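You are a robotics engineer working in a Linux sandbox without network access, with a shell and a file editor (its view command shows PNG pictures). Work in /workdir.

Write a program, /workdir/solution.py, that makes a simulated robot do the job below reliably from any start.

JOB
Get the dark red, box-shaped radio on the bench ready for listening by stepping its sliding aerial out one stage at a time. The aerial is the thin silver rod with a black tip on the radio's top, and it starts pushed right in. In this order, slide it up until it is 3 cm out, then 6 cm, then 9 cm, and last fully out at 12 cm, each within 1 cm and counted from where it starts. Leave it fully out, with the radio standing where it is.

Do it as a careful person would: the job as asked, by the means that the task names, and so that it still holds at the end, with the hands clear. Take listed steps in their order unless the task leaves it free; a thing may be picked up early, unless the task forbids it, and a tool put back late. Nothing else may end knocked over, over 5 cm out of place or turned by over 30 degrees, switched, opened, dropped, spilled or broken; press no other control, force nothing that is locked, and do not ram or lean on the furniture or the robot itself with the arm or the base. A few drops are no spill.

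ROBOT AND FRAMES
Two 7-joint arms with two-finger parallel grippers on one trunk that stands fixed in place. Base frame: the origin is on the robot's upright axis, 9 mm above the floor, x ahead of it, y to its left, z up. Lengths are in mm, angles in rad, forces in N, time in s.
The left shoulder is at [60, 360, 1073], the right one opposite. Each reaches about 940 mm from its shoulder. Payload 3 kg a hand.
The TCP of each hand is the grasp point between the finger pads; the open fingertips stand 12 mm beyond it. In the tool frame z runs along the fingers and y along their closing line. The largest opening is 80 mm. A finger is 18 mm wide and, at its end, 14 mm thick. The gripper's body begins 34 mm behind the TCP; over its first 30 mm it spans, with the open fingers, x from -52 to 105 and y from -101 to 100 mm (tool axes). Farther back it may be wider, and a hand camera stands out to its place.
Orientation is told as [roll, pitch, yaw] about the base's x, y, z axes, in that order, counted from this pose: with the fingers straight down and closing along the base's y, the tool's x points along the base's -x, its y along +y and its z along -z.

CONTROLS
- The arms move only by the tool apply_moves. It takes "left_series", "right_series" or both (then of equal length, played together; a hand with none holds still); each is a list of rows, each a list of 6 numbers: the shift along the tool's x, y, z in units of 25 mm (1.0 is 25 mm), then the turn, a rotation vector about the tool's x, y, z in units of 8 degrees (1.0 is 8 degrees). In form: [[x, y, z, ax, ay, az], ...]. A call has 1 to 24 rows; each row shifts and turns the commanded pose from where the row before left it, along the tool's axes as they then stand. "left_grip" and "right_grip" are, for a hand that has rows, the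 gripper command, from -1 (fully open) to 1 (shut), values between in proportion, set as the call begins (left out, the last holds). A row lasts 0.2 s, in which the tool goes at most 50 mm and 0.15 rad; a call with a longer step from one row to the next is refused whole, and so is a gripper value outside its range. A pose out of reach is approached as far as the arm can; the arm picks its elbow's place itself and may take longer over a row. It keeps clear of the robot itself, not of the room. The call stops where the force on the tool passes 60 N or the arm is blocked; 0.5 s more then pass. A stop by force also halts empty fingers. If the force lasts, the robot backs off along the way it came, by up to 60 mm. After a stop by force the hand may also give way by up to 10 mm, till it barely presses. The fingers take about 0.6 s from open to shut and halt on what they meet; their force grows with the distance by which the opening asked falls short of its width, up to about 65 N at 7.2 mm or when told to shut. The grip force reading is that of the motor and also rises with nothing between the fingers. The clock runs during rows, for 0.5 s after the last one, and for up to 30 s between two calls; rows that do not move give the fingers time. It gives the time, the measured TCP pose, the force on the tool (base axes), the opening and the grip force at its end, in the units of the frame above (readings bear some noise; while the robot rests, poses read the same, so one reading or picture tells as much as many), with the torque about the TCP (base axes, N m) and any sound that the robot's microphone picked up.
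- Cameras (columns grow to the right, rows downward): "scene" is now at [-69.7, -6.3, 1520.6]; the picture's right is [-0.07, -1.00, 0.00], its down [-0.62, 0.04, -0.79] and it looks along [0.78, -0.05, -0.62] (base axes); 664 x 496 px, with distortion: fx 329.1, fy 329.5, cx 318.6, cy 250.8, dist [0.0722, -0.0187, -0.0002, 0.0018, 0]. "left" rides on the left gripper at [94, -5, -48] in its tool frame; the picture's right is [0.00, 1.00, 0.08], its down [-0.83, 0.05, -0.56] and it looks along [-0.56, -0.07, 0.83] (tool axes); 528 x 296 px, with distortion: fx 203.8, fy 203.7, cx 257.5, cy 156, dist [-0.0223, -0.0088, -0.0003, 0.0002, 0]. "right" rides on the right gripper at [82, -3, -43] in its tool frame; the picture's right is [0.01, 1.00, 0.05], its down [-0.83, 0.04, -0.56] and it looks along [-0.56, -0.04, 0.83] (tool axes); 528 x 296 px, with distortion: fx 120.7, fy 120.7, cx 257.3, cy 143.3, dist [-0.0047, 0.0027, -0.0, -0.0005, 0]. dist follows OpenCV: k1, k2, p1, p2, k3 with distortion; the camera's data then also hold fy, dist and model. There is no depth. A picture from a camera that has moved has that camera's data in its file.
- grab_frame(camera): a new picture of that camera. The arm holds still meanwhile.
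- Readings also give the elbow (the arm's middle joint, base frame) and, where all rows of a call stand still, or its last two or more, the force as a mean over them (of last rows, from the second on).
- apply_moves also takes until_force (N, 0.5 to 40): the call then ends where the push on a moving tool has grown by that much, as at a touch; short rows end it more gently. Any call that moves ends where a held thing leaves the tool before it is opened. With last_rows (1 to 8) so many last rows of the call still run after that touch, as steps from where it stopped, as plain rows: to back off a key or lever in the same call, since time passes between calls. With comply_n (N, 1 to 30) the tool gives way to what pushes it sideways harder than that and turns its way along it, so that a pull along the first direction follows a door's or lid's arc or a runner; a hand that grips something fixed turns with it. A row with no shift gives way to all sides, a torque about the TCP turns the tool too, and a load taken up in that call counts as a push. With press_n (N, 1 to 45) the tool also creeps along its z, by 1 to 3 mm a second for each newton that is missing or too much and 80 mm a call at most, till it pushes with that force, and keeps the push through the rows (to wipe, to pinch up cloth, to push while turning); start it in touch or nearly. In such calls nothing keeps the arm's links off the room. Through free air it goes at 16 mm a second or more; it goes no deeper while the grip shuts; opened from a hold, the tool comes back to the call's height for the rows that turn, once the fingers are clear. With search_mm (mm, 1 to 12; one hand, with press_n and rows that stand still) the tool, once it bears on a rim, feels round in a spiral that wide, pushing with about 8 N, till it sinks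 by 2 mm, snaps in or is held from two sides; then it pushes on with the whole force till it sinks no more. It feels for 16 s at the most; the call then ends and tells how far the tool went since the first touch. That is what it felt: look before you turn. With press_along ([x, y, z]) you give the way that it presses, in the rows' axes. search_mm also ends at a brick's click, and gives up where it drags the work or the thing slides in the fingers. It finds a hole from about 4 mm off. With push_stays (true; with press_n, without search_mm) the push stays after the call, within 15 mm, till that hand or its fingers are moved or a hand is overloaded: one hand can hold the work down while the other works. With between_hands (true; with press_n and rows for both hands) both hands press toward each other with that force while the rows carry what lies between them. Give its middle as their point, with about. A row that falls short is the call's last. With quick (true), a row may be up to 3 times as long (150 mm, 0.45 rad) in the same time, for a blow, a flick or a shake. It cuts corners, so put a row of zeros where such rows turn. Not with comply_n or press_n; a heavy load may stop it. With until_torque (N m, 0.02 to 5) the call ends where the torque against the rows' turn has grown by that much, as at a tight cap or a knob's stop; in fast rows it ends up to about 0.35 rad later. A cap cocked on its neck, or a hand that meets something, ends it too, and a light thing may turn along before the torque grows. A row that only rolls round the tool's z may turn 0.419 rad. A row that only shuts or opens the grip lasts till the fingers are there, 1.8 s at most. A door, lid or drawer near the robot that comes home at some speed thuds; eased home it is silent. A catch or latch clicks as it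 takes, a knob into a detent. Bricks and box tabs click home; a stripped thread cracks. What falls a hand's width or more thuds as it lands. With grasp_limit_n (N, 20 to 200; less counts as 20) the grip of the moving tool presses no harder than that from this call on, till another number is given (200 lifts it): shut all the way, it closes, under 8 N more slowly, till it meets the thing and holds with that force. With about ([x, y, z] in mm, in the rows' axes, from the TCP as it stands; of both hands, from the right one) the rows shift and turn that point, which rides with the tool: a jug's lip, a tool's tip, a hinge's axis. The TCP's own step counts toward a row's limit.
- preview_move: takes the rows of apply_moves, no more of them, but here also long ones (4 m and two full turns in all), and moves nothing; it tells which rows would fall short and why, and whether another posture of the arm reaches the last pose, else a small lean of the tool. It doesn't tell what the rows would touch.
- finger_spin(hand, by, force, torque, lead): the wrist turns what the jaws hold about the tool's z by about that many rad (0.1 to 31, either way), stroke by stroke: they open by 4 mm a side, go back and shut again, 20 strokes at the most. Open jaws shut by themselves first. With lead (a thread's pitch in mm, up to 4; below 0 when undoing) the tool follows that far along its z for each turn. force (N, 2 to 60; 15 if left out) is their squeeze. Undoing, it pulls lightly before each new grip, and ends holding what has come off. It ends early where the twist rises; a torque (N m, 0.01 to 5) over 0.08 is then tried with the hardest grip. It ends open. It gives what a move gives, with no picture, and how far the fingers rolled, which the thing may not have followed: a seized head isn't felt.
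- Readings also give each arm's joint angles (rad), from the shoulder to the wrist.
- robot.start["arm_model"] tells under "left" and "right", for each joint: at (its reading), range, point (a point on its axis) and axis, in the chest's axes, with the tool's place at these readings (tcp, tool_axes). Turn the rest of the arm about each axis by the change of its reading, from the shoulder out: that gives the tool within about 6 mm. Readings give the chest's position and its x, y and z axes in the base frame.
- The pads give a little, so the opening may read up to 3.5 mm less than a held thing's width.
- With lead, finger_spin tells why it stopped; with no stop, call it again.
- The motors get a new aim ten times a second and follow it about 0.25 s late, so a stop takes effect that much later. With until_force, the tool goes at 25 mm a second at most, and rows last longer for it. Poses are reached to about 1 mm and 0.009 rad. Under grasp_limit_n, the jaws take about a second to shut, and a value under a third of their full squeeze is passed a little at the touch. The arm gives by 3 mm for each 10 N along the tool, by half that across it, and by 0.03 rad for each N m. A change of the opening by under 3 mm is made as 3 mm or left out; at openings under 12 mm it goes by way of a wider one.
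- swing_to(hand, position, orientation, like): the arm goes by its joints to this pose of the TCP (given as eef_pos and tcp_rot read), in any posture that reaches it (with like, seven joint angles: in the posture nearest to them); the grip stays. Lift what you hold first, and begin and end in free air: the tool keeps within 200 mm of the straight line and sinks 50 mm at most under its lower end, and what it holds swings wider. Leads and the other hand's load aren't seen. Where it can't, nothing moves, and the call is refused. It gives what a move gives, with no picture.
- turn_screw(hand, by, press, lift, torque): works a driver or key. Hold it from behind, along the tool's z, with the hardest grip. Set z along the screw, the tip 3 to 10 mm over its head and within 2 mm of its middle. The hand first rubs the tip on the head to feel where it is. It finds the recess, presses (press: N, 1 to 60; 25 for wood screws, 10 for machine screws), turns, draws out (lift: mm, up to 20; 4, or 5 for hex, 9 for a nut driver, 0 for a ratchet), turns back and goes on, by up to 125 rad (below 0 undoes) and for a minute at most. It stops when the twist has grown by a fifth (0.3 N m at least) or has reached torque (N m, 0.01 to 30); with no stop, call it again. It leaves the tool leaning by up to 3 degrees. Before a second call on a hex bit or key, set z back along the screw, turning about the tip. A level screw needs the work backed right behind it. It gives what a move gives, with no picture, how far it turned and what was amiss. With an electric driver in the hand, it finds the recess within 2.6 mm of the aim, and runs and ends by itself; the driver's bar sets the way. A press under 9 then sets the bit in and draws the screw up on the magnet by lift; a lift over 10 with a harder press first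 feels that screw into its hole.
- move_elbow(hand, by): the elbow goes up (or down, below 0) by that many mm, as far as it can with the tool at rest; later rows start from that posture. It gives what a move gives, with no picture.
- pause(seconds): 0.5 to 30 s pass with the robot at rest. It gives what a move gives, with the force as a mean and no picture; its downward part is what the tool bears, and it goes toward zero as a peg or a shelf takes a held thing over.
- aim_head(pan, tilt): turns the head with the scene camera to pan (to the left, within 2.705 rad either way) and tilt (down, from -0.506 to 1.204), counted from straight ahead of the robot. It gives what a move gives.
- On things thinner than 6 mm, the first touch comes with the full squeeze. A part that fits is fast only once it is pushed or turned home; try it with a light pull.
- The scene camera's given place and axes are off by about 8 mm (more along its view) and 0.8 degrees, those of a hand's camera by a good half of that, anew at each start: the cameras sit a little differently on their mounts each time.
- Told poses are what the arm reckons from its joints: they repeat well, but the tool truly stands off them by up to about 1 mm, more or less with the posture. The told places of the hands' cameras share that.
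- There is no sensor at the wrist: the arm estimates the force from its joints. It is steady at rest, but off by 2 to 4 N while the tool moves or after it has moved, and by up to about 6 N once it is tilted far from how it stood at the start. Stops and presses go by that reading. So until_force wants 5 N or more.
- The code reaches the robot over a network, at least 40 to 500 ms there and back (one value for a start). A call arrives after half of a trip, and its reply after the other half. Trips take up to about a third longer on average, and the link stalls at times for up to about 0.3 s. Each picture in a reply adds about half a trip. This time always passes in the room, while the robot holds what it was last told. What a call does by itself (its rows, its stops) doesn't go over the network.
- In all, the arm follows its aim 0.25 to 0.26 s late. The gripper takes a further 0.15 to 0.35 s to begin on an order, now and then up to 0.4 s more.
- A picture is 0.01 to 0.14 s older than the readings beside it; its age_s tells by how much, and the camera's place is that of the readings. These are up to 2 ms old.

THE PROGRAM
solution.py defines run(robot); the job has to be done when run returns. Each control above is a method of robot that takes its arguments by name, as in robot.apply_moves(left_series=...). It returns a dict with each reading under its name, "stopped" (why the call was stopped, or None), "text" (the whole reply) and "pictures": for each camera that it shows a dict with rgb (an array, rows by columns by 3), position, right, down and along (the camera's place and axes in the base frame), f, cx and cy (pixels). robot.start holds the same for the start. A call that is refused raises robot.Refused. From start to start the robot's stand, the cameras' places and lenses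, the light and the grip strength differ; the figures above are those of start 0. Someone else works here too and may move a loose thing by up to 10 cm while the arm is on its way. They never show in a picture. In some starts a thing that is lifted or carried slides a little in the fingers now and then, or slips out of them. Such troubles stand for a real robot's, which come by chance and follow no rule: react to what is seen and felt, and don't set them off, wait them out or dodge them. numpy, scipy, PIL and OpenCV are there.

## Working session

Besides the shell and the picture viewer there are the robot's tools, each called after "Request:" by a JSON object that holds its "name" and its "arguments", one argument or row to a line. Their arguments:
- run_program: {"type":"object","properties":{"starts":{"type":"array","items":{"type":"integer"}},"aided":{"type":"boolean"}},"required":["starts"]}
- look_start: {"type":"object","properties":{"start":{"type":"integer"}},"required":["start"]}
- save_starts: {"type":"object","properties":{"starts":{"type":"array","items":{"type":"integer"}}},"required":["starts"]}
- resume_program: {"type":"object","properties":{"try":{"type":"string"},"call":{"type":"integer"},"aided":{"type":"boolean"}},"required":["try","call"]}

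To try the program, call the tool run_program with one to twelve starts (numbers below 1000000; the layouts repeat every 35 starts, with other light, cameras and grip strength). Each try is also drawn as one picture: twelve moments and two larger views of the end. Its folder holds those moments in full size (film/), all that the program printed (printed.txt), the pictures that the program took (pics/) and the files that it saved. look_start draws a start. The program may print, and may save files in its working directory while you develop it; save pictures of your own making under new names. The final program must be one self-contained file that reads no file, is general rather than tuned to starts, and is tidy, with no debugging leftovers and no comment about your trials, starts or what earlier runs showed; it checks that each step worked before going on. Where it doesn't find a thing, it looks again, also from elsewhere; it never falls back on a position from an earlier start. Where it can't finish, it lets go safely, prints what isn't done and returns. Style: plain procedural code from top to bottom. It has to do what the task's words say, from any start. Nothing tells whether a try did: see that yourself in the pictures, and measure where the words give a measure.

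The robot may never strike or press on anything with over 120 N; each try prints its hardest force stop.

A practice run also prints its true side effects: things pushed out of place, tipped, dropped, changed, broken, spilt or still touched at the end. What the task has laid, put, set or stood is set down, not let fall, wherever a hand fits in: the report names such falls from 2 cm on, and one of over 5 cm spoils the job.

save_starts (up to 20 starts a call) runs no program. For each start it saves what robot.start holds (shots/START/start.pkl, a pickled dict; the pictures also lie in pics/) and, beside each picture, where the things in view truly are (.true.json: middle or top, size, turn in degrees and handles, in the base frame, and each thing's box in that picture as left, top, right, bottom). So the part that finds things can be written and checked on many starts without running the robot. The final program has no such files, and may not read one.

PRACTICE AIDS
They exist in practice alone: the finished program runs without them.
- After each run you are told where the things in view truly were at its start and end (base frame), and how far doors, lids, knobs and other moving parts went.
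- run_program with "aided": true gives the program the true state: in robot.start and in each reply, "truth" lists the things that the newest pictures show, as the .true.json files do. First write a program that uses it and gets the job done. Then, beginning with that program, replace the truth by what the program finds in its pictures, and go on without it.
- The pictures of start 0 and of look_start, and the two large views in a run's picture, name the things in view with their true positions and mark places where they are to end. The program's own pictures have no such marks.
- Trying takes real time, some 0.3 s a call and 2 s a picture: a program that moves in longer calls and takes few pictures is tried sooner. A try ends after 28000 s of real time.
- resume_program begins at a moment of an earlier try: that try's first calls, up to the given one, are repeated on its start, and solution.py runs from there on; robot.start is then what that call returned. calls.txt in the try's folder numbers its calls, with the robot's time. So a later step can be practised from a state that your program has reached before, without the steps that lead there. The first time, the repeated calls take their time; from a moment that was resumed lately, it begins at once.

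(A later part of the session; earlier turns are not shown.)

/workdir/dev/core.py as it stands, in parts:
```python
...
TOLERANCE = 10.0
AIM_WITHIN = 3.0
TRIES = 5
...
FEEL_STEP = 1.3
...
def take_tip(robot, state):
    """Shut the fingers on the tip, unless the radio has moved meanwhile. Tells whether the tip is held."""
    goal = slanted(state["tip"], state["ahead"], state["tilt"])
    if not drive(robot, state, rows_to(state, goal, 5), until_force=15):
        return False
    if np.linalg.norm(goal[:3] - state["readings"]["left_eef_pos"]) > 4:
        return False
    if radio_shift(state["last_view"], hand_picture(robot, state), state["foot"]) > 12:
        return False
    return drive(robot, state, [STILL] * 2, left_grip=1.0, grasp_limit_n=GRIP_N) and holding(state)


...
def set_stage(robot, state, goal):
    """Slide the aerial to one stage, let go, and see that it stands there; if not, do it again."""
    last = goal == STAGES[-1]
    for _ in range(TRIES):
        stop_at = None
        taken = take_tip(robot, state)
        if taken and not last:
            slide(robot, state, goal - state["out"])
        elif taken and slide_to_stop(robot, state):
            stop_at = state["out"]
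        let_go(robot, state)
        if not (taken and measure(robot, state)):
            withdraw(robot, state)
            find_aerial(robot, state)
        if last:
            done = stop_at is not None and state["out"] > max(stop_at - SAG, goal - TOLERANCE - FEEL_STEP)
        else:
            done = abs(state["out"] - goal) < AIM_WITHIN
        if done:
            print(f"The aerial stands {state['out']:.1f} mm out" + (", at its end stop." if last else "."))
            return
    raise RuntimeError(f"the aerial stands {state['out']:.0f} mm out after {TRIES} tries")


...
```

View /workdir/dev/a.png

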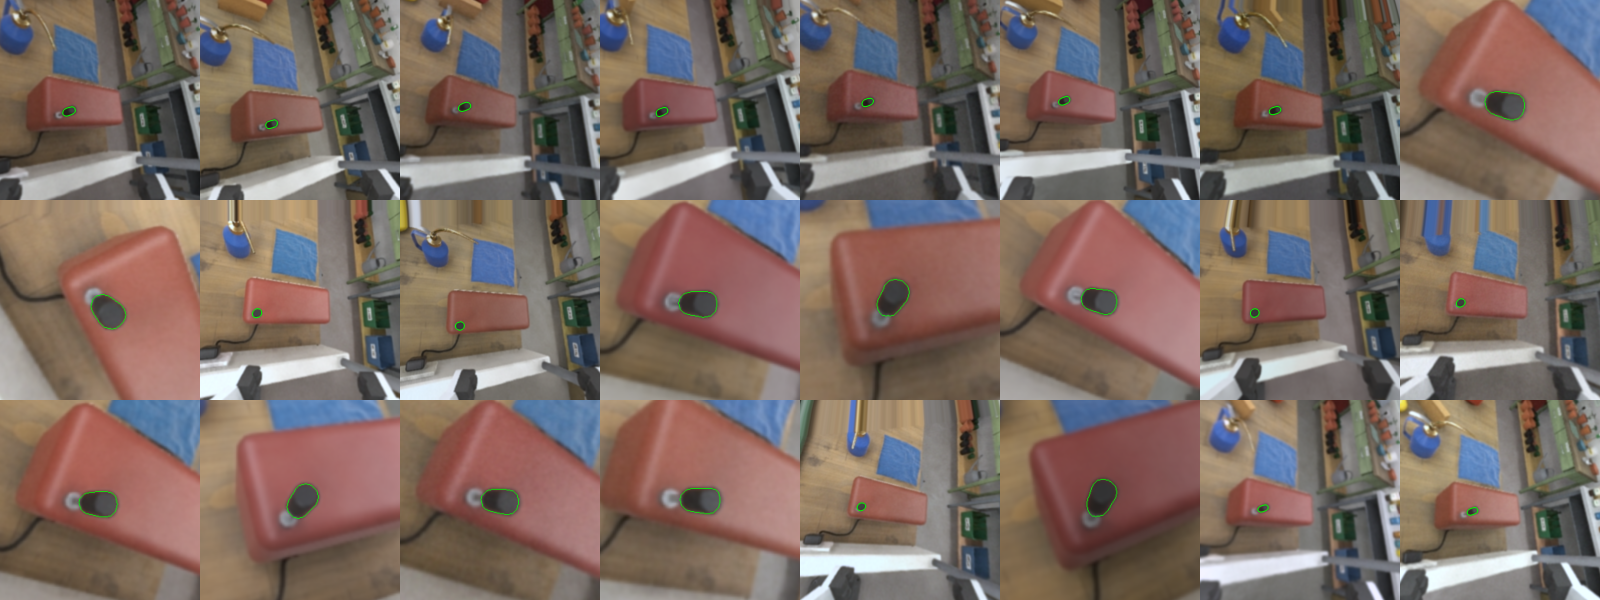

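```bash
cd /workdir/dev; python - <<'EOF'
s=open('core.py').read()
def rep(a,b):
    global s
    assert s.count(a)==1,a
    s=s.replace(a,b)
rep('''state["foot"]) > 12:''','''state["foot"]) > 15:''')
rep('''    for _ in range(TRIES):
        stop_at = None''','''    for attempt in range(TRIES):
        stop_at = None''')
rep('''goal - TOLERANCE - FEEL_STEP)
''','''goal - TOLERANCE - AIM_WITHIN)
''')
rep('''abs(state["out"] - goal) < AIM_WITHIN
''','''abs(state["out"] - goal) < AIM_WITHIN + attempt / 2
''')
open('core.py','w').write(s)
EOF
cd ..; cp dev/core.py solution.py; python -c "import solution"; python -m pyflakes solution.py 2>/dev/null; grep -n "open(\|pickle\|truth" solution.py; awk 'length>120' solution.py; wc -l solution.py
```

```text
554 solution.py
```

Request:
{"name": "run_program", "arguments": {
  "starts": [1000,1001,1002,1003,1004,1005,1006,1007,1008,1009,1010,1011]
}}

```text
start 1000: the program ran to its end; ended at 127 s after 99 calls; force stops 0; side effects: none; picture: runs/012_start1000/film.png
truly, at the start (base frame, mm): radio aerial middle [781.0, -26.0, 987.0], slid to -0.0 (shut 0.0, open 114.0)
truly, at the end (base frame, mm): radio aerial middle [778.0, -25.0, 1101.0], slid to 114.3 (shut 0.0, open 114.0); radio plug middle [687.0, 49.0, 916.0], turned 93.0 degrees; arbor press lever middle [941.0, 290.0, 1193.0], turned to -0.0 degrees (shut 0.0, open 100.0); arbor press ram middle [976.0, 237.0, 1055.0], slid to 0.0 (shut 0.0, open 57.0); radio middle [817.0, -113.0, 912.0], turned 93.0 degrees; radio cord middle [716.0, 2.0, 848.0]
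truly, parts that move: radio aerial slides from 0 (shut) to 114 (open) mm: -0 at the start, -0 to 114.3 on the way, 114.3 at the end; arbor press lever turns from 0 (shut) to 100 (open) degrees: -0 at the start, -0 to -0 on the way, -0 at the end; arbor press ram slides from 0 (shut) to 57 (open) mm: 0 at the start, 0 to 0 on the way, 0 at the end
The aerial stands 28.2 mm out.
The aerial stands 57.9 mm out.
The aerial stands 90.8 mm out.
The aerial stands 112.3 mm out, at its end stop.

start 1001: the program ran to its end; ended at 171 s after 99 calls; force stops 0; side effects: none; picture: runs/012_start1001/film.png
truly, at the start (base frame, mm): radio aerial middle [730.0, -57.0, 1017.0], slid to -0.0 (shut 0.0, open 117.0)
truly, at the end (base frame, mm): radio aerial middle [730.0, -56.0, 1134.0], slid to 117.0 (shut 0.0, open 117.0); radio plug middle [642.0, 29.0, 944.0], turned 88.0 degrees; arbor press lever middle [923.0, 252.0, 1227.0], turned to -0.0 degrees (shut 0.0, open 100.0); arbor press ram middle [954.0, 194.0, 1086.0], slid to 0.0 (shut 0.0, open 59.0); radio middle [761.0, -150.0, 940.0], turned 88.0 degrees; radio cord middle [669.0, -22.0, 874.0]
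truly, parts that move: radio aerial slides from 0 (shut) to 117 (open) mm: -0 at the start, -0 to 117 on the way, 117 at the end; arbor press lever turns from 0 (shut) to 100 (open) degrees: -0 at the start, -0 to -0 on the way, -0 at the end; arbor press ram slides from 0 (shut) to 59 (open) mm: 0 at the start, 0 to 0 on the way, 0 at the end; radio tuning knob turns from 0 (shut) to 270 (open) degrees: 0 at the start, 0 to 0 on the way, 0 at the end; radio volume knob turns from 0 (shut) to 180 (open) degrees: 0 at the start, 0 to 0 on the way, 0 at the end
The aerial stands 29.8 mm out.
The aerial stands 60.7 mm out.
The aerial stands 89.1 mm out.
The aerial stands 116.7 mm out, at its end stop.

start 1002: the program ran to its end; ended at 158 s after 109 calls; force stops 0; side effects: none; picture: runs/012_start1002/film.png
truly, at the start (base frame, mm): radio aerial middle [728.0, -97.0, 1069.0], slid to -0.0 (shut 0.0, open 123.0)
truly, at the end (base frame, mm): radio aerial middle [727.0, -97.0, 1191.0], slid to 122.9 (shut 0.0, open 123.0); radio plug middle [642.0, 0.0, 992.0], turned 84.0 degrees; arbor press lever middle [955.0, 210.0, 1290.0], turned to -0.0 degrees (shut 0.0, open 100.0); radio middle [752.0, -198.0, 988.0], turned 84.0 degrees; radio cord middle [666.0, -56.0, 919.0]; arbor press ram middle [982.0, 148.0, 1142.0], slid to 0.0 (shut 0.0, open 61.0)
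truly, parts that move: radio aerial slides from 0 (shut) to 123 (open) mm: -0 at the start, -0 to 123 on the way, 122.9 at the end; arbor press lever turns from 0 (shut) to 100 (open) degrees: -0 at the start, -0 to -0 on the way, -0 at the end; arbor press ram slides from 0 (shut) to 61 (open) mm: 0 at the start, 0 to 0 on the way, 0 at the end; radio tuning knob turns from 0 (shut) to 270 (open) degrees: 0 at the start, 0 to 0 on the way, 0 at the end; radio volume knob turns from 0 (shut) to 180 (open) degrees: 0 at the start, 0 to 0 on the way, 0 at the end
The aerial stands 30.6 mm out.
The aerial stands 59.5 mm out.
The aerial stands 89.4 mm out.
The aerial stands 123.3 mm out, at its end stop.

start 1003: the program ran to its end; ended at 140 s after 95 calls; force stops 0; side effects: none; picture: runs/012_start1003/film.png
truly, at the start (base frame, mm): radio aerial middle [706.0, -51.0, 979.0], slid to -0.0 (shut 0.0, open 114.0)
truly, at the end (base frame, mm): radio aerial middle [705.0, -51.0, 1092.0], slid to 113.6 (shut 0.0, open 114.0); radio plug middle [617.0, 27.0, 908.0], turned 91.0 degrees; arbor press lever middle [877.0, 258.0, 1183.0], turned to -0.0 degrees (shut 0.0, open 100.0); radio middle [740.0, -140.0, 904.0], turned 91.0 degrees; arbor press ram middle [909.0, 204.0, 1046.0], slid to 0.0 (shut 0.0, open 57.0); radio cord middle [644.0, -21.0, 840.0]
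truly, parts that move: radio aerial slides from 0 (shut) to 114 (open) mm: -0 at the start, -0 to 113.6 on the way, 113.6 at the end; arbor press lever turns from 0 (shut) to 100 (open) degrees: -0 at the start, -0 to -0 on the way, -0 at the end; arbor press ram slides from 0 (shut) to 57 (open) mm: 0 at the start, 0 to 0 on the way, 0 at the end; skate wheel bearing slides from 0 (shut) to 7 (open) mm: 0 at the start, 0 to 0 on the way, 0 at the end; radio tuning knob turns from 0 (shut) to 270 (open) degrees: 0 at the start, 0 to 0 on the way, 0 at the end; radio volume knob turns from 0 (shut) to 180 (open) degrees: 0 at the start, 0 to 0 on the way, 0 at the end
The aerial stands 31.1 mm out.
The aerial stands 59.5 mm out.
The aerial stands 88.8 mm out.
The aerial stands 112.5 mm out, at its end stop.

start 1004: the program ran to its end; ended at 176 s after 97 calls; force stops 0; side effects: none; picture: runs/012_start1004/film.png
truly, at the start (base frame, mm): radio aerial middle [715.0, -42.0, 995.0], slid to -0.0 (shut 0.0, open 114.0); arbor press lever middle [884.0, 271.0, 1201.0], turned to -0.0 degrees (shut 0.0, open 100.0); radio plug middle [624.0, 36.0, 924.0], turned 92.0 degrees
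truly, at the end (base frame, mm): radio aerial middle [713.0, -40.0, 1109.0], slid to 114.4 (shut 0.0, open 114.0); radio plug middle [624.0, 36.0, 924.0], turned 92.0 degrees; arbor press lever middle [884.0, 271.0, 1201.0], turned to -0.0 degrees (shut 0.0, open 100.0); radio middle [749.0, -129.0, 920.0], turned 92.0 degrees; arbor press ram middle [918.0, 217.0, 1063.0], slid to 0.0 (shut 0.0, open 57.0); radio cord middle [652.0, -11.0, 855.0]
truly, parts that move: radio aerial slides from 0 (shut) to 114 (open) mm: -0 at the start, -0 to 114.4 on the way, 114.4 at the end; arbor press lever turns from 0 (shut) to 100 (open) degrees: -0 at the start, -0 to -0 on the way, -0 at the end; arbor press ram slides from 0 (shut) to 57 (open) mm: 0 at the start, 0 to 0 on the way, 0 at the end; radio tuning knob turns from 0 (shut) to 270 (open) degrees: 0 at the start, 0 to 0 on the way, 0 at the end; radio volume knob turns from 0 (shut) to 180 (open) degrees: 0 at the start, 0 to 0 on the way, 0 at the end
The aerial stands 30.0 mm out.
The aerial stands 60.6 mm out.
The aerial stands 90.3 mm out.
The aerial stands 114.4 mm out, at its end stop.

start 1005: the program ran to its end; ended at 139 s after 111 calls; force stops 0; side effects: none; picture: runs/012_start1005/film.png
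truly, at the start (base frame, mm): radio aerial middle [773.0, -65.0, 1087.0], slid to -0.0 (shut 0.0, open 125.0)
truly, at the end (base frame, mm): radio aerial middle [775.0, -64.0, 1212.0], slid to 125.4 (shut 0.0, open 125.0); radio plug middle [682.0, 30.0, 1009.0], turned 86.0 degrees; arbor press lever middle [991.0, 258.0, 1313.0], turned to -0.0 degrees (shut 0.0, open 100.0); radio middle [803.0, -166.0, 1005.0], turned 85.0 degrees; radio cord middle [709.0, -26.0, 935.0]; arbor press ram middle [1021.0, 195.0, 1162.0], slid to 0.0 (shut 0.0, open 63.0)
truly, parts that move: radio aerial slides from 0 (shut) to 125 (open) mm: -0 at the start, -0 to 125.4 on the way, 125.4 at the end; arbor press lever turns from 0 (shut) to 100 (open) degrees: -0 at the start, -0 to -0 on the way, -0 at the end; arbor press ram slides from 0 (shut) to 63 (open) mm: 0 at the start, 0 to 0 on the way, 0 at the end
The aerial stands 30.3 mm out.
The aerial stands 59.3 mm out.
The aerial stands 89.6 mm out.
The aerial stands 125.0 mm out, at its end stop.

start 1006: the program ran to its end; ended at 125 s after 101 calls; force stops 0; side effects: none; picture: runs/012_start1006/film.png
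truly, at the start (base frame, mm): radio aerial middle [786.0, -88.0, 1002.0], slid to -0.0 (shut 0.0, open 116.0)
truly, at the end (base frame, mm): radio aerial middle [784.0, -88.0, 1118.0], slid to 116.3 (shut 0.0, open 116.0); radio plug middle [697.0, -4.0, 929.0], turned 89.0 degrees; arbor press lever middle [974.0, 220.0, 1211.0], turned to -0.0 degrees (shut 0.0, open 100.0); radio middle [815.0, -181.0, 926.0], turned 89.0 degrees; radio cord middle [723.0, -54.0, 860.0]; arbor press ram middle [1005.0, 164.0, 1071.0], slid to 0.0 (shut 0.0, open 58.0)
truly, parts that move: radio aerial slides from 0 (shut) to 116 (open) mm: -0 at the start, -0 to 116.3 on the way, 116.3 at the end; arbor press lever turns from 0 (shut) to 100 (open) degrees: -0 at the start, -0 to -0 on the way, -0 at the end; arbor press ram slides from 0 (shut) to 58 (open) mm: 0 at the start, 0 to 0 on the way, 0 at the end
The aerial stands 31.6 mm out.
The aerial stands 59.1 mm out.
The aerial stands 90.0 mm out.
The aerial stands 116.2 mm out, at its end stop.

start 1007: the program ran to its end; ended at 118 s after 87 calls; force stops 0; side effects: none; picture: runs/012_start1007/film.png
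truly, at the start (base frame, mm): radio aerial middle [707.0, -101.0, 964.0], slid to -0.0 (shut 0.0, open 112.0); arbor press lever middle [901.0, 188.0, 1165.0], turned to -0.0 degrees (shut 0.0, open 100.0); radio plug middle [625.0, -16.0, 894.0], turned 86.0 degrees; arbor press ram middle [928.0, 132.0, 1030.0], slid to 0.0 (shut 0.0, open 56.0)
truly, at the end (base frame, mm): radio aerial middle [706.0, -100.0, 1076.0], slid to 112.1 (shut 0.0, open 112.0); radio plug middle [625.0, -16.0, 894.0], turned 86.0 degrees; arbor press lever middle [901.0, 188.0, 1165.0], turned to -0.0 degrees (shut 0.0, open 100.0); arbor press ram middle [928.0, 132.0, 1030.0], slid to 0.0 (shut 0.0, open 56.0); radio middle [732.0, -191.0, 890.0], turned 86.0 degrees; radio cord middle [649.0, -66.0, 827.0]
truly, parts that move: radio aerial slides from 0 (shut) to 112 (open) mm: -0 at the start, -0 to 112.1 on the way, 112.1 at the end; arbor press lever turns from 0 (shut) to 100 (open) degrees: -0 at the start, -0 to -0 on the way, -0 at the end; arbor press ram slides from 0 (shut) to 56 (open) mm: 0 at the start, 0 to 0 on the way, 0 at the end; skate wheel bearing slides from 0 (shut) to 7 (open) mm: 0 at the start, 0 to 0 on the way, 0 at the end; radio tuning knob turns from 0 (shut) to 270 (open) degrees: 0 at the start, 0 to 0 on the way, 0 at the end; radio volume knob turns from 0 (shut) to 180 (open) degrees: 0 at the start, 0 to 0 on the way, 0 at the end
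The aerial stands 28.9 mm out.
The aerial stands 58.3 mm out.
The aerial stands 91.2 mm out.
The aerial stands 109.6 mm out, at its end stop.

start 1008: the program ran to its end; ended at 180 s after 115 calls; force stops 0; side effects: none; picture: runs/012_start1008/film.png
truly, at the start (base frame, mm): radio aerial middle [706.0, -52.0, 1101.0], slid to -0.0 (shut 0.0, open 127.0)
truly, at the end (base frame, mm): radio aerial middle [706.0, -51.0, 1228.0], slid to 126.7 (shut 0.0, open 127.0); radio plug middle [612.0, 43.0, 1022.0], turned 87.0 degrees; arbor press lever middle [920.0, 279.0, 1329.0], turned to -0.0 degrees (shut 0.0, open 100.0); radio middle [737.0, -153.0, 1018.0], turned 87.0 degrees
truly, parts that move: radio aerial slides from 0 (shut) to 127 (open) mm: -0 at the start, -0 to 126.7 on the way, 126.7 at the end; arbor press lever turns from 0 (shut) to 100 (open) degrees: -0 at the start, -0 to -0 on the way, -0 at the end; arbor press ram slides from 0 (shut) to 63 (open) mm: 0 at the start, 0 to 0 on the way, 0 at the end; radio tuning knob turns from 0 (shut) to 270 (open) degrees: 0 at the start, 0 to 0 on the way, 0 at the end; radio volume knob turns from 0 (shut) to 180 (open) degrees: 0 at the start, 0 to 0 on the way, 0 at the end
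The aerial stands 30.4 mm out.
The aerial stands 61.1 mm out.
The aerial stands 90.0 mm out.
The aerial stands 127.1 mm out, at its end stop.

start 1009: the program ran to its end; ended at 135 s after 99 calls; force stops 0; side effects: none; picture: runs/012_start1009/film.png
truly, at the start (base frame, mm): radio aerial middle [758.0, -77.0, 1025.0], slid to -0.0 (shut 0.0, open 117.0)
truly, at the end (base frame, mm): radio aerial middle [757.0, -77.0, 1142.0], slid to 117.3 (shut 0.0, open 117.0); radio plug middle [669.0, 9.0, 952.0], turned 88.0 degrees; arbor press lever middle [949.0, 233.0, 1236.0], turned to -0.0 degrees (shut 0.0, open 100.0); radio middle [788.0, -171.0, 948.0], turned 88.0 degrees; radio cord middle [695.0, -43.0, 882.0]; arbor press ram middle [980.0, 176.0, 1095.0], slid to 0.0 (shut 0.0, open 59.0)
truly, parts that move: radio aerial slides from 0 (shut) to 117 (open) mm: -0 at the start, -0 to 117.3 on the way, 117.3 at the end; arbor press lever turns from 0 (shut) to 100 (open) degrees: -0 at the start, -0 to -0 on the way, -0 at the end; arbor press ram slides from 0 (shut) to 59 (open) mm: 0 at the start, 0 to 0 on the way, 0 at the end; radio tuning knob turns from 0 (shut) to 270 (open) degrees: 0 at the start, 0 to 0 on the way, 0 at the end; radio volume knob turns from 0 (shut) to 180 (open) degrees: 0 at the start, 0 to 0 on the way, 0 at the end
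The aerial stands 29.1 mm out.
The aerial stands 61.5 mm out.
The aerial stands 89.1 mm out.
The aerial stands 116.0 mm out, at its end stop.

start 1010: the program ran to its end; ended at 146 s after 99 calls; force stops 0; side effects: none; picture: runs/012_start1010/film.png
truly, at the start (base frame, mm): radio aerial middle [756.0, -14.0, 998.0], slid to -0.0 (shut 0.0, open 116.0); arbor press lever middle [911.0, 311.0, 1207.0], turned to -0.0 degrees (shut 0.0, open 100.0); radio plug middle [660.0, 61.0, 926.0], turned 95.0 degrees; arbor press ram middle [947.0, 258.0, 1067.0], slid to 0.0 (shut 0.0, open 58.0)
truly, at the end (base frame, mm): radio aerial middle [756.0, -13.0, 1114.0], slid to 115.9 (shut 0.0, open 116.0); radio plug middle [660.0, 61.0, 926.0], turned 95.0 degrees; arbor press lever middle [911.0, 311.0, 1207.0], turned to -0.0 degrees (shut 0.0, open 100.0); arbor press ram middle [947.0, 258.0, 1067.0], slid to 0.0 (shut 0.0, open 58.0); radio middle [797.0, -102.0, 922.0], turned 95.0 degrees; radio cord middle [692.0, 13.0, 857.0]
truly, parts that move: radio aerial slides from 0 (shut) to 116 (open) mm: -0 at the start, -0 to 115.9 on the way, 115.9 at the end; arbor press lever turns from 0 (shut) to 100 (open) degrees: -0 at the start, -0 to -0 on the way, -0 at the end; arbor press ram slides from 0 (shut) to 58 (open) mm: 0 at the start, 0 to 0 on the way, 0 at the end; radio tuning knob turns from 0 (shut) to 270 (open) degrees: 0 at the start, 0 to 0 on the way, 0 at the end; radio volume knob turns from 0 (shut) to 180 (open) degrees: 0 at the start, 0 to 0 on the way, 0 at the end
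The aerial stands 28.5 mm out.
The aerial stands 58.5 mm out.
The aerial stands 90.3 mm out.
The aerial stands 117.2 mm out, at its end stop.

start 1011: the program ran to its end; ended at 153 s after 111 calls; force stops 0; side effects: none; picture: runs/012_start1011/film.png
truly, at the start (base frame, mm): radio aerial middle [724.0, -77.0, 1075.0], slid to -0.0 (shut 0.0, open 124.0)
truly, at the end (base frame, mm): radio aerial middle [721.0, -77.0, 1199.0], slid to 123.9 (shut 0.0, open 124.0); radio plug middle [633.0, 16.0, 998.0], turned 87.0 degrees; arbor press lever middle [936.0, 244.0, 1298.0], turned to -0.0 degrees (shut 0.0, open 100.0); radio middle [752.0, -177.0, 994.0], turned 87.0 degrees; radio cord middle [658.0, -39.0, 925.0]
truly, parts that move: radio aerial slides from 0 (shut) to 124 (open) mm: -0 at the start, -0 to 123.9 on the way, 123.9 at the end; arbor press lever turns from 0 (shut) to 100 (open) degrees: -0 at the start, -0 to -0 on the way, -0 at the end; arbor press ram slides from 0 (shut) to 62 (open) mm: 0 at the start, 0 to 0 on the way, 0 at the end; skate wheel bearing slides from 0 (shut) to 7 (open) mm: 0 at the start, 0 to 0 on the way, 0 at the end; radio tuning knob turns from 0 (shut) to 270 (open) degrees: 0 at the start, 0 to 0 on the way, 0 at the end; radio volume knob turns from 0 (shut) to 180 (open) degrees: 0 at the start, 0 to 0 on the way, 0 at the end
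The aerial stands 28.2 mm out.
The aerial stands 60.2 mm out.
The aerial stands 90.3 mm out.
The aerial stands 122.3 mm out, at its end stop.
```

View /workdir/runs/012_start1007/film.png

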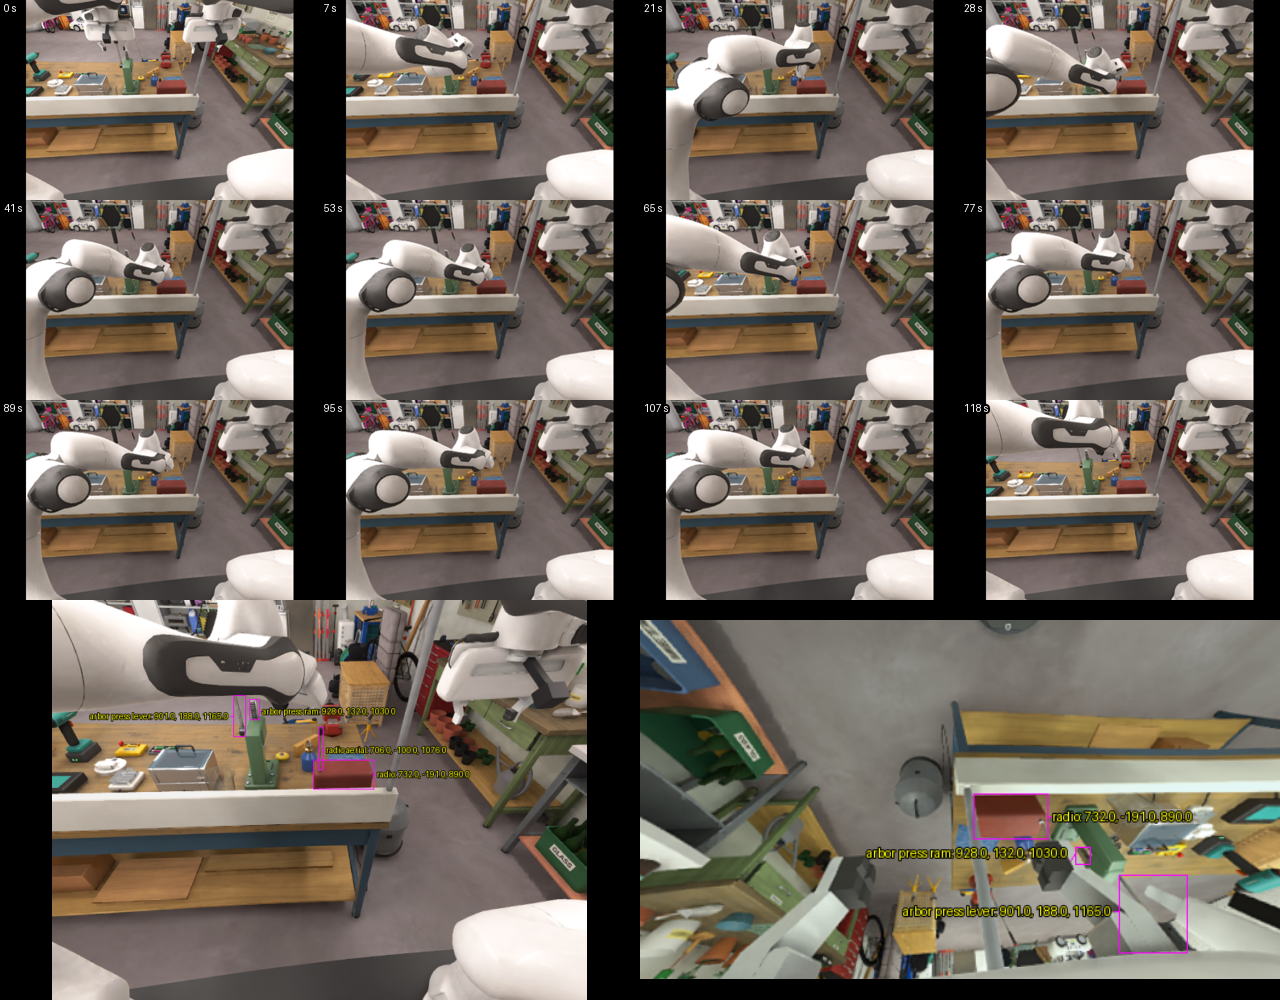

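Request:
{"name": "run_program", "arguments": {
  "starts": [1012,1013,1014,1015,1016,1017,1018,1019,1020,1021,1022,1023]
}}

```text
start 1012: the program ran to its end; ended at 157 s after 113 calls; force stops 0; side effects: none; picture: runs/013_start1012/film.png
truly, at the start (base frame, mm): radio aerial middle [726.0, -89.0, 1091.0], slid to -0.0 (shut 0.0, open 125.0)
truly, at the end (base frame, mm): radio aerial middle [725.0, -89.0, 1216.0], slid to 125.4 (shut 0.0, open 125.0); radio plug middle [639.0, 10.0, 1013.0], turned 84.0 degrees; arbor press lever middle [958.0, 224.0, 1316.0], turned to -0.0 degrees (shut 0.0, open 100.0); radio middle [750.0, -192.0, 1009.0], turned 84.0 degrees; radio cord middle [663.0, -48.0, 939.0]; arbor press ram middle [985.0, 160.0, 1165.0], slid to 0.0 (shut 0.0, open 63.0)
truly, parts that move: radio aerial slides from 0 (shut) to 125 (open) mm: -0 at the start, -0 to 125.4 on the way, 125.4 at the end; arbor press lever turns from 0 (shut) to 100 (open) degrees: -0 at the start, -0 to -0 on the way, -0 at the end; arbor press ram slides from 0 (shut) to 63 (open) mm: 0 at the start, 0 to 0 on the way, 0 at the end
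The aerial stands 30.8 mm out.
The aerial stands 60.6 mm out.
The aerial stands 88.2 mm out.
The aerial stands 125.8 mm out, at its end stop.

start 1013: the program ran to its end; ended at 157 s after 107 calls; force stops 0; side effects: none; picture: runs/013_start1013/film.png
truly, at the start (base frame, mm): radio aerial middle [716.0, -57.0, 1063.0], slid to -0.0 (shut 0.0, open 123.0)
truly, at the end (base frame, mm): radio aerial middle [715.0, -56.0, 1186.0], slid to 123.0 (shut 0.0, open 123.0); radio plug middle [620.0, 30.0, 986.0], turned 91.0 degrees; arbor press lever middle [904.0, 276.0, 1284.0], turned to -0.0 degrees (shut 0.0, open 100.0); radio middle [752.0, -153.0, 982.0], turned 90.0 degrees; arbor press ram middle [939.0, 217.0, 1136.0], slid to 0.0 (shut 0.0, open 62.0)
truly, parts that move: radio aerial slides from 0 (shut) to 123 (open) mm: -0 at the start, -0 to 123 on the way, 123 at the end; arbor press lever turns from 0 (shut) to 100 (open) degrees: -0 at the start, -0 to -0 on the way, -0 at the end; arbor press ram slides from 0 (shut) to 62 (open) mm: 0 at the start, 0 to 0 on the way, 0 at the end; radio tuning knob turns from 0 (shut) to 270 (open) degrees: 0 at the start, 0 to 0 on the way, 0 at the end; radio volume knob turns from 0 (shut) to 180 (open) degrees: 0 at the start, 0 to 0 on the way, 0 at the end
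The aerial stands 30.4 mm out.
The aerial stands 59.3 mm out.
The aerial stands 89.9 mm out.
The aerial stands 123.0 mm out, at its end stop.

start 1014: the program ran to its end; ended at 139 s after 111 calls; force stops 0; side effects: none; picture: runs/013_start1014/film.png
truly, at the start (base frame, mm): radio aerial middle [716.0, -50.0, 1075.0], slid to -0.0 (shut 0.0, open 125.0)
truly, at the end (base frame, mm): radio aerial middle [714.0, -50.0, 1200.0], slid to 124.7 (shut 0.0, open 125.0); radio plug middle [617.0, 36.0, 998.0], turned 91.0 degrees; arbor press lever middle [904.0, 289.0, 1299.0], turned to -0.0 degrees (shut 0.0, open 100.0); radio middle [753.0, -148.0, 993.0], turned 92.0 degrees
truly, parts that move: radio aerial slides from 0 (shut) to 125 (open) mm: -0 at the start, -0 to 124.7 on the way, 124.7 at the end; arbor press lever turns from 0 (shut) to 100 (open) degrees: -0 at the start, -0 to -0 on the way, -0 at the end; arbor press ram slides from 0 (shut) to 62 (open) mm: 0 at the start, 0 to 0 on the way, 0 at the end; radio volume knob turns from 0 (shut) to 180 (open) degrees: 0 at the start, 0 to 0 on the way, 0 at the end; radio tuning knob turns from 0 (shut) to 270 (open) degrees: 0 at the start, 0 to 0 on the way, 0 at the end
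The aerial stands 30.5 mm out.
The aerial stands 59.2 mm out.
The aerial stands 90.2 mm out.
The aerial stands 123.2 mm out, at its end stop.

start 1015: the program ran to its end; ended at 130 s after 95 calls; force stops 0; side effects: none; picture: runs/013_start1015/film.png
truly, at the start (base frame, mm): radio aerial middle [696.0, -5.0, 983.0], slid to -0.0 (shut 0.0, open 115.0); arbor press lever middle [863.0, 309.0, 1190.0], turned to -0.0 degrees (shut 0.0, open 100.0)
truly, at the end (base frame, mm): radio aerial middle [695.0, -5.0, 1098.0], slid to 114.5 (shut 0.0, open 115.0); radio plug middle [604.0, 73.0, 912.0], turned 92.0 degrees; arbor press lever middle [863.0, 309.0, 1190.0], turned to -0.0 degrees (shut 0.0, open 100.0); arbor press ram middle [897.0, 255.0, 1052.0], slid to 0.0 (shut 0.0, open 57.0); radio middle [732.0, -95.0, 908.0], turned 92.0 degrees; radio cord middle [633.0, 24.0, 844.0]
truly, parts that move: radio aerial slides from 0 (shut) to 115 (open) mm: -0 at the start, -0 to 114.5 on the way, 114.5 at the end; arbor press lever turns from 0 (shut) to 100 (open) degrees: -0 at the start, -0 to -0 on the way, -0 at the end; arbor press ram slides from 0 (shut) to 57 (open) mm: 0 at the start, 0 to 0 on the way, 0 at the end; skate wheel bearing slides from 0 (shut) to 7 (open) mm: 0 at the start, 0 to 0 on the way, 0 at the end; radio tuning knob turns from 0 (shut) to 270 (open) degrees: 0 at the start, 0 to 0 on the way, 0 at the end; radio volume knob turns from 0 (shut) to 180 (open) degrees: 0 at the start, 0 to 0 on the way, 0 at the end
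The aerial stands 29.4 mm out.
The aerial stands 60.4 mm out.
The aerial stands 88.6 mm out.
The aerial stands 114.0 mm out, at its end stop.

start 1016: the program ran to its end; ended at 145 s after 115 calls; force stops 0; side effects: none; picture: runs/013_start1016/film.png
truly, at the start (base frame, mm): radio aerial middle [750.0, -39.0, 1100.0], slid to -0.0 (shut 0.0, open 127.0)
truly, at the end (base frame, mm): radio aerial middle [749.0, -39.0, 1227.0], slid to 126.6 (shut 0.0, open 127.0); radio plug middle [651.0, 50.0, 1021.0], turned 90.0 degrees; arbor press lever middle [946.0, 303.0, 1328.0], turned to -0.0 degrees (shut 0.0, open 100.0); radio middle [787.0, -139.0, 1017.0], turned 91.0 degrees; radio cord middle [681.0, -5.0, 946.0]
truly, parts that move: radio aerial slides from 0 (shut) to 127 (open) mm: -0 at the start, -0 to 126.6 on the way, 126.6 at the end; arbor press lever turns from 0 (shut) to 100 (open) degrees: -0 at the start, -0 to -0 on the way, -0 at the end; arbor press ram slides from 0 (shut) to 63 (open) mm: 0 at the start, 0 to 0 on the way, 0 at the end
The aerial stands 31.3 mm out.
The aerial stands 59.2 mm out.
The aerial stands 88.9 mm out.
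The aerial stands 126.7 mm out, at its end stop.

start 1017: the program ran to its end; ended at 127 s after 93 calls; force stops 0; side effects: none; picture: runs/013_start1017/film.png
truly, at the start (base frame, mm): radio aerial middle [753.0, -99.0, 982.0], slid to -0.0 (shut 0.0, open 113.0); arbor press lever middle [948.0, 193.0, 1185.0], turned to -0.0 degrees (shut 0.0, open 100.0)
truly, at the end (base frame, mm): radio aerial middle [752.0, -99.0, 1095.0], slid to 113.1 (shut 0.0, open 113.0); radio plug middle [671.0, -14.0, 911.0], turned 86.0 degrees; arbor press lever middle [948.0, 193.0, 1185.0], turned to -0.0 degrees (shut 0.0, open 100.0); radio middle [779.0, -190.0, 908.0], turned 86.0 degrees; arbor press ram middle [976.0, 137.0, 1049.0], slid to 0.0 (shut 0.0, open 57.0); radio cord middle [694.0, -64.0, 844.0]
truly, parts that move: radio aerial slides from 0 (shut) to 113 (open) mm: -0 at the start, -0 to 113.1 on the way, 113.1 at the end; arbor press lever turns from 0 (shut) to 100 (open) degrees: -0 at the start, -0 to -0 on the way, -0 at the end; arbor press ram slides from 0 (shut) to 57 (open) mm: 0 at the start, 0 to 0 on the way, 0 at the end; radio tuning knob turns from 0 (shut) to 270 (open) degrees: 0 at the start, 0 to 0 on the way, 0 at the end; radio volume knob turns from 0 (shut) to 180 (open) degrees: 0 at the start, 0 to 0 on the way, 0 at the end
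The aerial stands 30.3 mm out.
The aerial stands 60.8 mm out.
The aerial stands 92.0 mm out.
The aerial stands 112.8 mm out, at its end stop.

start 1018: the program ran to its end; ended at 137 s after 113 calls; force stops 0; side effects: none; picture: runs/013_start1018/film.png
truly, at the start (base frame, mm): radio aerial middle [708.0, -35.0, 1100.0], slid to -0.0 (shut 0.0, open 127.0)
truly, at the end (base frame, mm): radio aerial middle [707.0, -34.0, 1226.0], slid to 126.5 (shut 0.0, open 127.0); radio plug middle [612.0, 57.0, 1021.0], turned 89.0 degrees; arbor press lever middle [911.0, 302.0, 1327.0], turned to -0.0 degrees (shut 0.0, open 100.0); radio middle [742.0, -135.0, 1017.0], turned 89.0 degrees
truly, parts that move: radio aerial slides from 0 (shut) to 127 (open) mm: -0 at the start, -0 to 126.5 on the way, 126.5 at the end; arbor press lever turns from 0 (shut) to 100 (open) degrees: -0 at the start, -0 to -0 on the way, -0 at the end; arbor press ram slides from 0 (shut) to 63 (open) mm: 0 at the start, 0 to 0 on the way, 0 at the end; radio tuning knob turns from 0 (shut) to 270 (open) degrees: 0 at the start, 0 to 0 on the way, 0 at the end; radio volume knob turns from 0 (shut) to 180 (open) degrees: 0 at the start, 0 to 0 on the way, 0 at the end
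The aerial stands 28.0 mm out.
The aerial stands 60.7 mm out.
The aerial stands 89.3 mm out.
The aerial stands 126.3 mm out, at its end stop.

start 1019: the program ran to its end; ended at 206 s after 126 calls; force stops 0; side effects: none; picture: runs/013_start1019/film.png
truly, at the start (base frame, mm): radio aerial middle [744.0, -108.0, 1110.0], slid to -0.0 (shut 0.0, open 127.0)
truly, at the end (base frame, mm): radio aerial middle [741.0, -108.0, 1237.0], slid to 127.1 (shut 0.0, open 127.0); radio plug middle [656.0, -8.0, 1031.0], turned 84.0 degrees; arbor press lever middle [977.0, 211.0, 1339.0], turned to -0.0 degrees (shut 0.0, open 100.0); radio middle [769.0, -212.0, 1027.0], turned 85.0 degrees; radio cord middle [679.0, -66.0, 956.0]; arbor press ram middle [1006.0, 147.0, 1186.0], slid to 0.0 (shut 0.0, open 64.0)
truly, parts that move: radio aerial slides from 0 (shut) to 127 (open) mm: -0 at the start, -0 to 127.1 on the way, 127.1 at the end; arbor press lever turns from 0 (shut) to 100 (open) degrees: -0 at the start, -0 to -0 on the way, -0 at the end; arbor press ram slides from 0 (shut) to 64 (open) mm: 0 at the start, 0 to 0 on the way, 0 at the end
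The aerial stands 29.0 mm out.
The aerial stands 59.7 mm out.
The aerial stands 89.9 mm out.
The aerial stands 126.7 mm out, at its end stop.

start 1020: the program ran to its end; ended at 175 s after 101 calls; force stops 0; side effects: none; picture: runs/013_start1020/film.png
truly, at the start (base frame, mm): radio aerial middle [723.0, -103.0, 1021.0], slid to -0.0 (shut 0.0, open 117.0)
truly, at the end (base frame, mm): radio aerial middle [722.0, -103.0, 1138.0], slid to 117.1 (shut 0.0, open 117.0); radio plug middle [641.0, -11.0, 948.0], turned 84.0 degrees; arbor press lever middle [938.0, 190.0, 1232.0], turned to -0.0 degrees (shut 0.0, open 100.0); radio middle [746.0, -199.0, 944.0], turned 84.0 degrees; radio cord middle [664.0, -64.0, 879.0]; arbor press ram middle [964.0, 131.0, 1091.0], slid to 0.0 (shut 0.0, open 59.0)
truly, parts that move: radio aerial slides from 0 (shut) to 117 (open) mm: -0 at the start, -0 to 117.1 on the way, 117.1 at the end; arbor press lever turns from 0 (shut) to 100 (open) degrees: -0 at the start, -0 to -0 on the way, -0 at the end; arbor press ram slides from 0 (shut) to 59 (open) mm: 0 at the start, 0 to 0 on the way, 0 at the end; radio tuning knob turns from 0 (shut) to 270 (open) degrees: 0 at the start, 0 to 0 on the way, 0 at the end; radio volume knob turns from 0 (shut) to 180 (open) degrees: 0 at the start, 0 to 0 on the way, 0 at the end
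The aerial stands 31.0 mm out.
The aerial stands 59.6 mm out.
The aerial stands 89.4 mm out.
The aerial stands 117.6 mm out, at its end stop.

start 1021: the program ran to its end; ended at 174 s after 111 calls; force stops 0; side effects: none; picture: runs/013_start1021/film.png
truly, at the start (base frame, mm): radio aerial middle [760.0, -37.0, 1085.0], slid to -0.0 (shut 0.0, open 125.0)
truly, at the end (base frame, mm): radio aerial middle [759.0, -36.0, 1210.0], slid to 125.0 (shut 0.0, open 125.0); radio plug middle [667.0, 57.0, 1008.0], turned 87.0 degrees; arbor press lever middle [972.0, 289.0, 1310.0], turned to -0.0 degrees (shut 0.0, open 100.0); radio middle [790.0, -137.0, 1003.0], turned 87.0 degrees; radio cord middle [694.0, 1.0, 933.0]
truly, parts that move: radio aerial slides from 0 (shut) to 125 (open) mm: -0 at the start, -0 to 125 on the way, 125 at the end; arbor press lever turns from 0 (shut) to 100 (open) degrees: -0 at the start, -0 to -0 on the way, -0 at the end; arbor press ram slides from 0 (shut) to 63 (open) mm: 0 at the start, 0 to 0 on the way, 0 at the end
The aerial stands 28.3 mm out.
The aerial stands 60.6 mm out.
The aerial stands 90.1 mm out.
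The aerial stands 125.4 mm out, at its end stop.

start 1022: the program ran to its end; ended at 204 s after 122 calls; force stops 0; side effects: none; picture: runs/013_start1022/film.png
truly, at the start (base frame, mm): radio aerial middle [734.0, -61.0, 1082.0], slid to -0.0 (shut 0.0, open 124.0)
truly, at the end (base frame, mm): radio aerial middle [731.0, -59.0, 1206.0], slid to 124.0 (shut 0.0, open 124.0); radio plug middle [638.0, 27.0, 1005.0], turned 90.0 degrees; arbor press lever middle [928.0, 272.0, 1305.0], turned to -0.0 degrees (shut 0.0, open 100.0); radio middle [768.0, -157.0, 1001.0], turned 90.0 degrees; arbor press ram middle [962.0, 212.0, 1156.0], slid to 0.0 (shut 0.0, open 62.0); radio cord middle [666.0, -26.0, 931.0]
truly, parts that move: radio aerial slides from 0 (shut) to 124 (open) mm: -0 at the start, -0 to 124 on the way, 124 at the end; arbor press lever turns from 0 (shut) to 100 (open) degrees: -0 at the start, -0 to -0 on the way, -0 at the end; arbor press ram slides from 0 (shut) to 62 (open) mm: 0 at the start, 0 to 0 on the way, 0 at the end; radio tuning knob turns from 0 (shut) to 270 (open) degrees: 0 at the start, 0 to 0 on the way, 0 at the end; radio volume knob turns from 0 (shut) to 180 (open) degrees: 0 at the start, 0 to 0 on the way, 0 at the end
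The aerial stands 29.7 mm out.
The aerial stands 60.1 mm out.
The aerial stands 87.7 mm out.
The aerial stands 124.1 mm out, at its end stop.

start 1023: the program ran to its end; ended at 125 s after 97 calls; force stops 0; side effects: none; picture: runs/013_start1023/film.png
truly, at the start (base frame, mm): radio aerial middle [731.0, -128.0, 1008.0], slid to -0.0 (shut 0.0, open 117.0)
truly, at the end (base frame, mm): radio aerial middle [731.0, -127.0, 1125.0], slid to 117.1 (shut 0.0, open 117.0); radio plug middle [649.0, -37.0, 935.0], turned 84.0 degrees; arbor press lever middle [944.0, 166.0, 1219.0], turned to -0.0 degrees (shut 0.0, open 100.0); radio middle [754.0, -223.0, 931.0], turned 83.0 degrees; radio cord middle [672.0, -89.0, 865.0]; arbor press ram middle [970.0, 107.0, 1078.0], slid to 0.0 (shut 0.0, open 59.0)
truly, parts that move: radio aerial slides from 0 (shut) to 117 (open) mm: -0 at the start, -0 to 117.1 on the way, 117.1 at the end; arbor press lever turns from 0 (shut) to 100 (open) degrees: -0 at the start, -0 to -0 on the way, -0 at the end; arbor press ram slides from 0 (shut) to 59 (open) mm: 0 at the start, 0 to 0 on the way, 0 at the end
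The aerial stands 28.4 mm out.
The aerial stands 60.0 mm out.
The aerial stands 90.7 mm out.
The aerial stands 114.3 mm out, at its end stop.
```

```bash
cd /workdir; ls runs/013_start1019 | head; for s in 1019 1022; do echo == $s; cut -c1-170 runs/013_start$s/calls.txt | sed -n 18,100p; done
```

```text
calls.txt
film
film.png
pics
printed.txt
solution.py
== 1019
18 31.8 s apply_moves
19 32.2 s grab_frame
20 35.4 s apply_moves
21 35.8 s grab_frame
22 38.4 s apply_moves
23 38.9 s grab_frame
24 41.5 s apply_moves
25 41.9 s grab_frame
26 45.5 s apply_moves
27 45.9 s grab_frame
28 49.5 s apply_moves
29 52.7 s apply_moves
30 55.5 s apply_moves
31 57.0 s apply_moves
32 57.4 s grab_frame
33 60.0 s apply_moves
34 60.5 s grab_frame
35 63.1 s apply_moves
36 63.6 s grab_frame
37 67.0 s apply_moves
38 67.4 s grab_frame
39 71.2 s apply_moves
40 74.4 s apply_moves
41 76.7 s apply_moves
42 78.1 s apply_moves
43 78.5 s grab_frame
44 81.2 s apply_moves
45 81.6 s grab_frame
46 84.1 s apply_moves
47 84.5 s grab_frame
48 88.2 s apply_moves
49 88.6 s grab_frame
50 92.7 s apply_moves
51 95.8 s apply_moves
52 99.0 s apply_moves
53 100.3 s apply_moves
54 100.8 s grab_frame
55 103.3 s apply_moves
56 103.7 s grab_frame
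57 106.3 s apply_moves
58 106.7 s grab_frame
59 110.3 s apply_moves
60 110.7 s grab_frame
61 114.4 s apply_moves
62 116.1 s apply_moves
63 118.6 s apply_moves
64 120.2 s apply_moves
65 120.7 s grab_frame
66 123.3 s apply_moves
67 123.7 s grab_frame
68 126.2 s apply_moves
69 126.6 s grab_frame
70 130.2 s apply_moves
71 130.6 s grab_frame
72 135.1 s apply_moves
73 137.4 s apply_moves
74 137.8 s grab_frame
75 139.8 s apply_moves
76 140.2 s grab_frame
77 142.2 s apply_moves
78 142.6 s grab_frame
79 144.7 s apply_moves
80 145.1 s grab_frame
81 147.2 s apply_moves
82 147.6 s grab_frame
83 149.6 s apply_moves
84 150.1 s grab_frame
85 152.1 s apply_moves
86 152.5 s grab_frame
87 154.6 s apply_moves
88 155.0 s grab_frame
89 157.1 s apply_moves
90 157.5 s grab_frame
91 159.6 s apply_moves
92 160.0 s grab_frame
93 162.1 s apply_moves
94 162.5 s grab_frame
95 164.6 s apply_moves
96 165.0 s grab_frame
97 167.0 s apply_moves
98 167.4 s grab_frame
99 169.5 s apply_moves
100 169.9 s grab_frame
== 1022
18 31.4 s apply_moves
19 31.8 s grab_frame
20 34.8 s apply_moves
21 35.1 s grab_frame
22 37.7 s apply_moves
23 38.3 s grab_frame
24 40.8 s apply_moves
25 41.2 s grab_frame
26 46.0 s apply_moves
27 46.3 s grab_frame
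28 50.0 s apply_moves
29 53.1 s apply_moves
30 55.4 s apply_moves
31 57.2 s apply_moves
32 57.6 s grab_frame
33 60.1 s apply_moves
34 60.5 s grab_frame
35 63.1 s apply_moves
36 63.5 s grab_frame
37 68.3 s apply_moves
38 68.7 s grab_frame
39 72.4 s apply_moves
40 75.5 s apply_moves
41 77.8 s apply_moves
42 79.3 s apply_moves
43 79.7 s grab_frame
44 82.2 s apply_moves
45 82.6 s grab_frame
46 85.1 s apply_moves
47 85.5 s grab_frame
48 90.3 s apply_moves
49 90.6 s grab_frame
50 94.4 s apply_moves
51 97.5 s apply_moves
52 100.6 s apply_moves
53 102.3 s apply_moves
54 102.7 s grab_frame
55 105.2 s apply_moves
56 105.6 s grab_frame
57 108.1 s apply_moves
58 108.6 s grab_frame
59 113.3 s apply_moves
60 113.7 s grab_frame
61 117.4 s apply_moves
62 119.1 s apply_moves
63 122.4 s apply_moves
64 123.9 s apply_moves
65 124.3 s grab_frame
66 126.9 s apply_moves
67 127.2 s grab_frame
68 129.8 s apply_moves
69 130.2 s grab_frame
70 135.2 s apply_moves
71 135.5 s grab_frame
72 139.2 s apply_moves
73 141.4 s apply_moves
74 141.8 s grab_frame
75 143.7 s apply_moves
76 144.1 s grab_frame
77 146.1 s apply_moves
78 146.4 s grab_frame
79 148.4 s apply_moves
80 148.8 s grab_frame
81 150.8 s apply_moves
82 151.2 s grab_frame
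83 153.2 s apply_moves
84 153.6 s grab_frame
85 155.6 s apply_moves
86 156.0 s grab_frame
87 158.0 s apply_moves
88 158.3 s grab_frame
89 160.4 s apply_moves
90 160.8 s grab_frame
91 162.8 s apply_moves
92 163.2 s grab_frame
93 165.2 s apply_moves
94 165.6 s grab_frame
95 167.5 s apply_moves
96 167.9 s grab_frame
97 169.9 s apply_moves
98 170.3 s grab_frame
99 172.3 s apply_moves
100 172.7 s grab_frame
```

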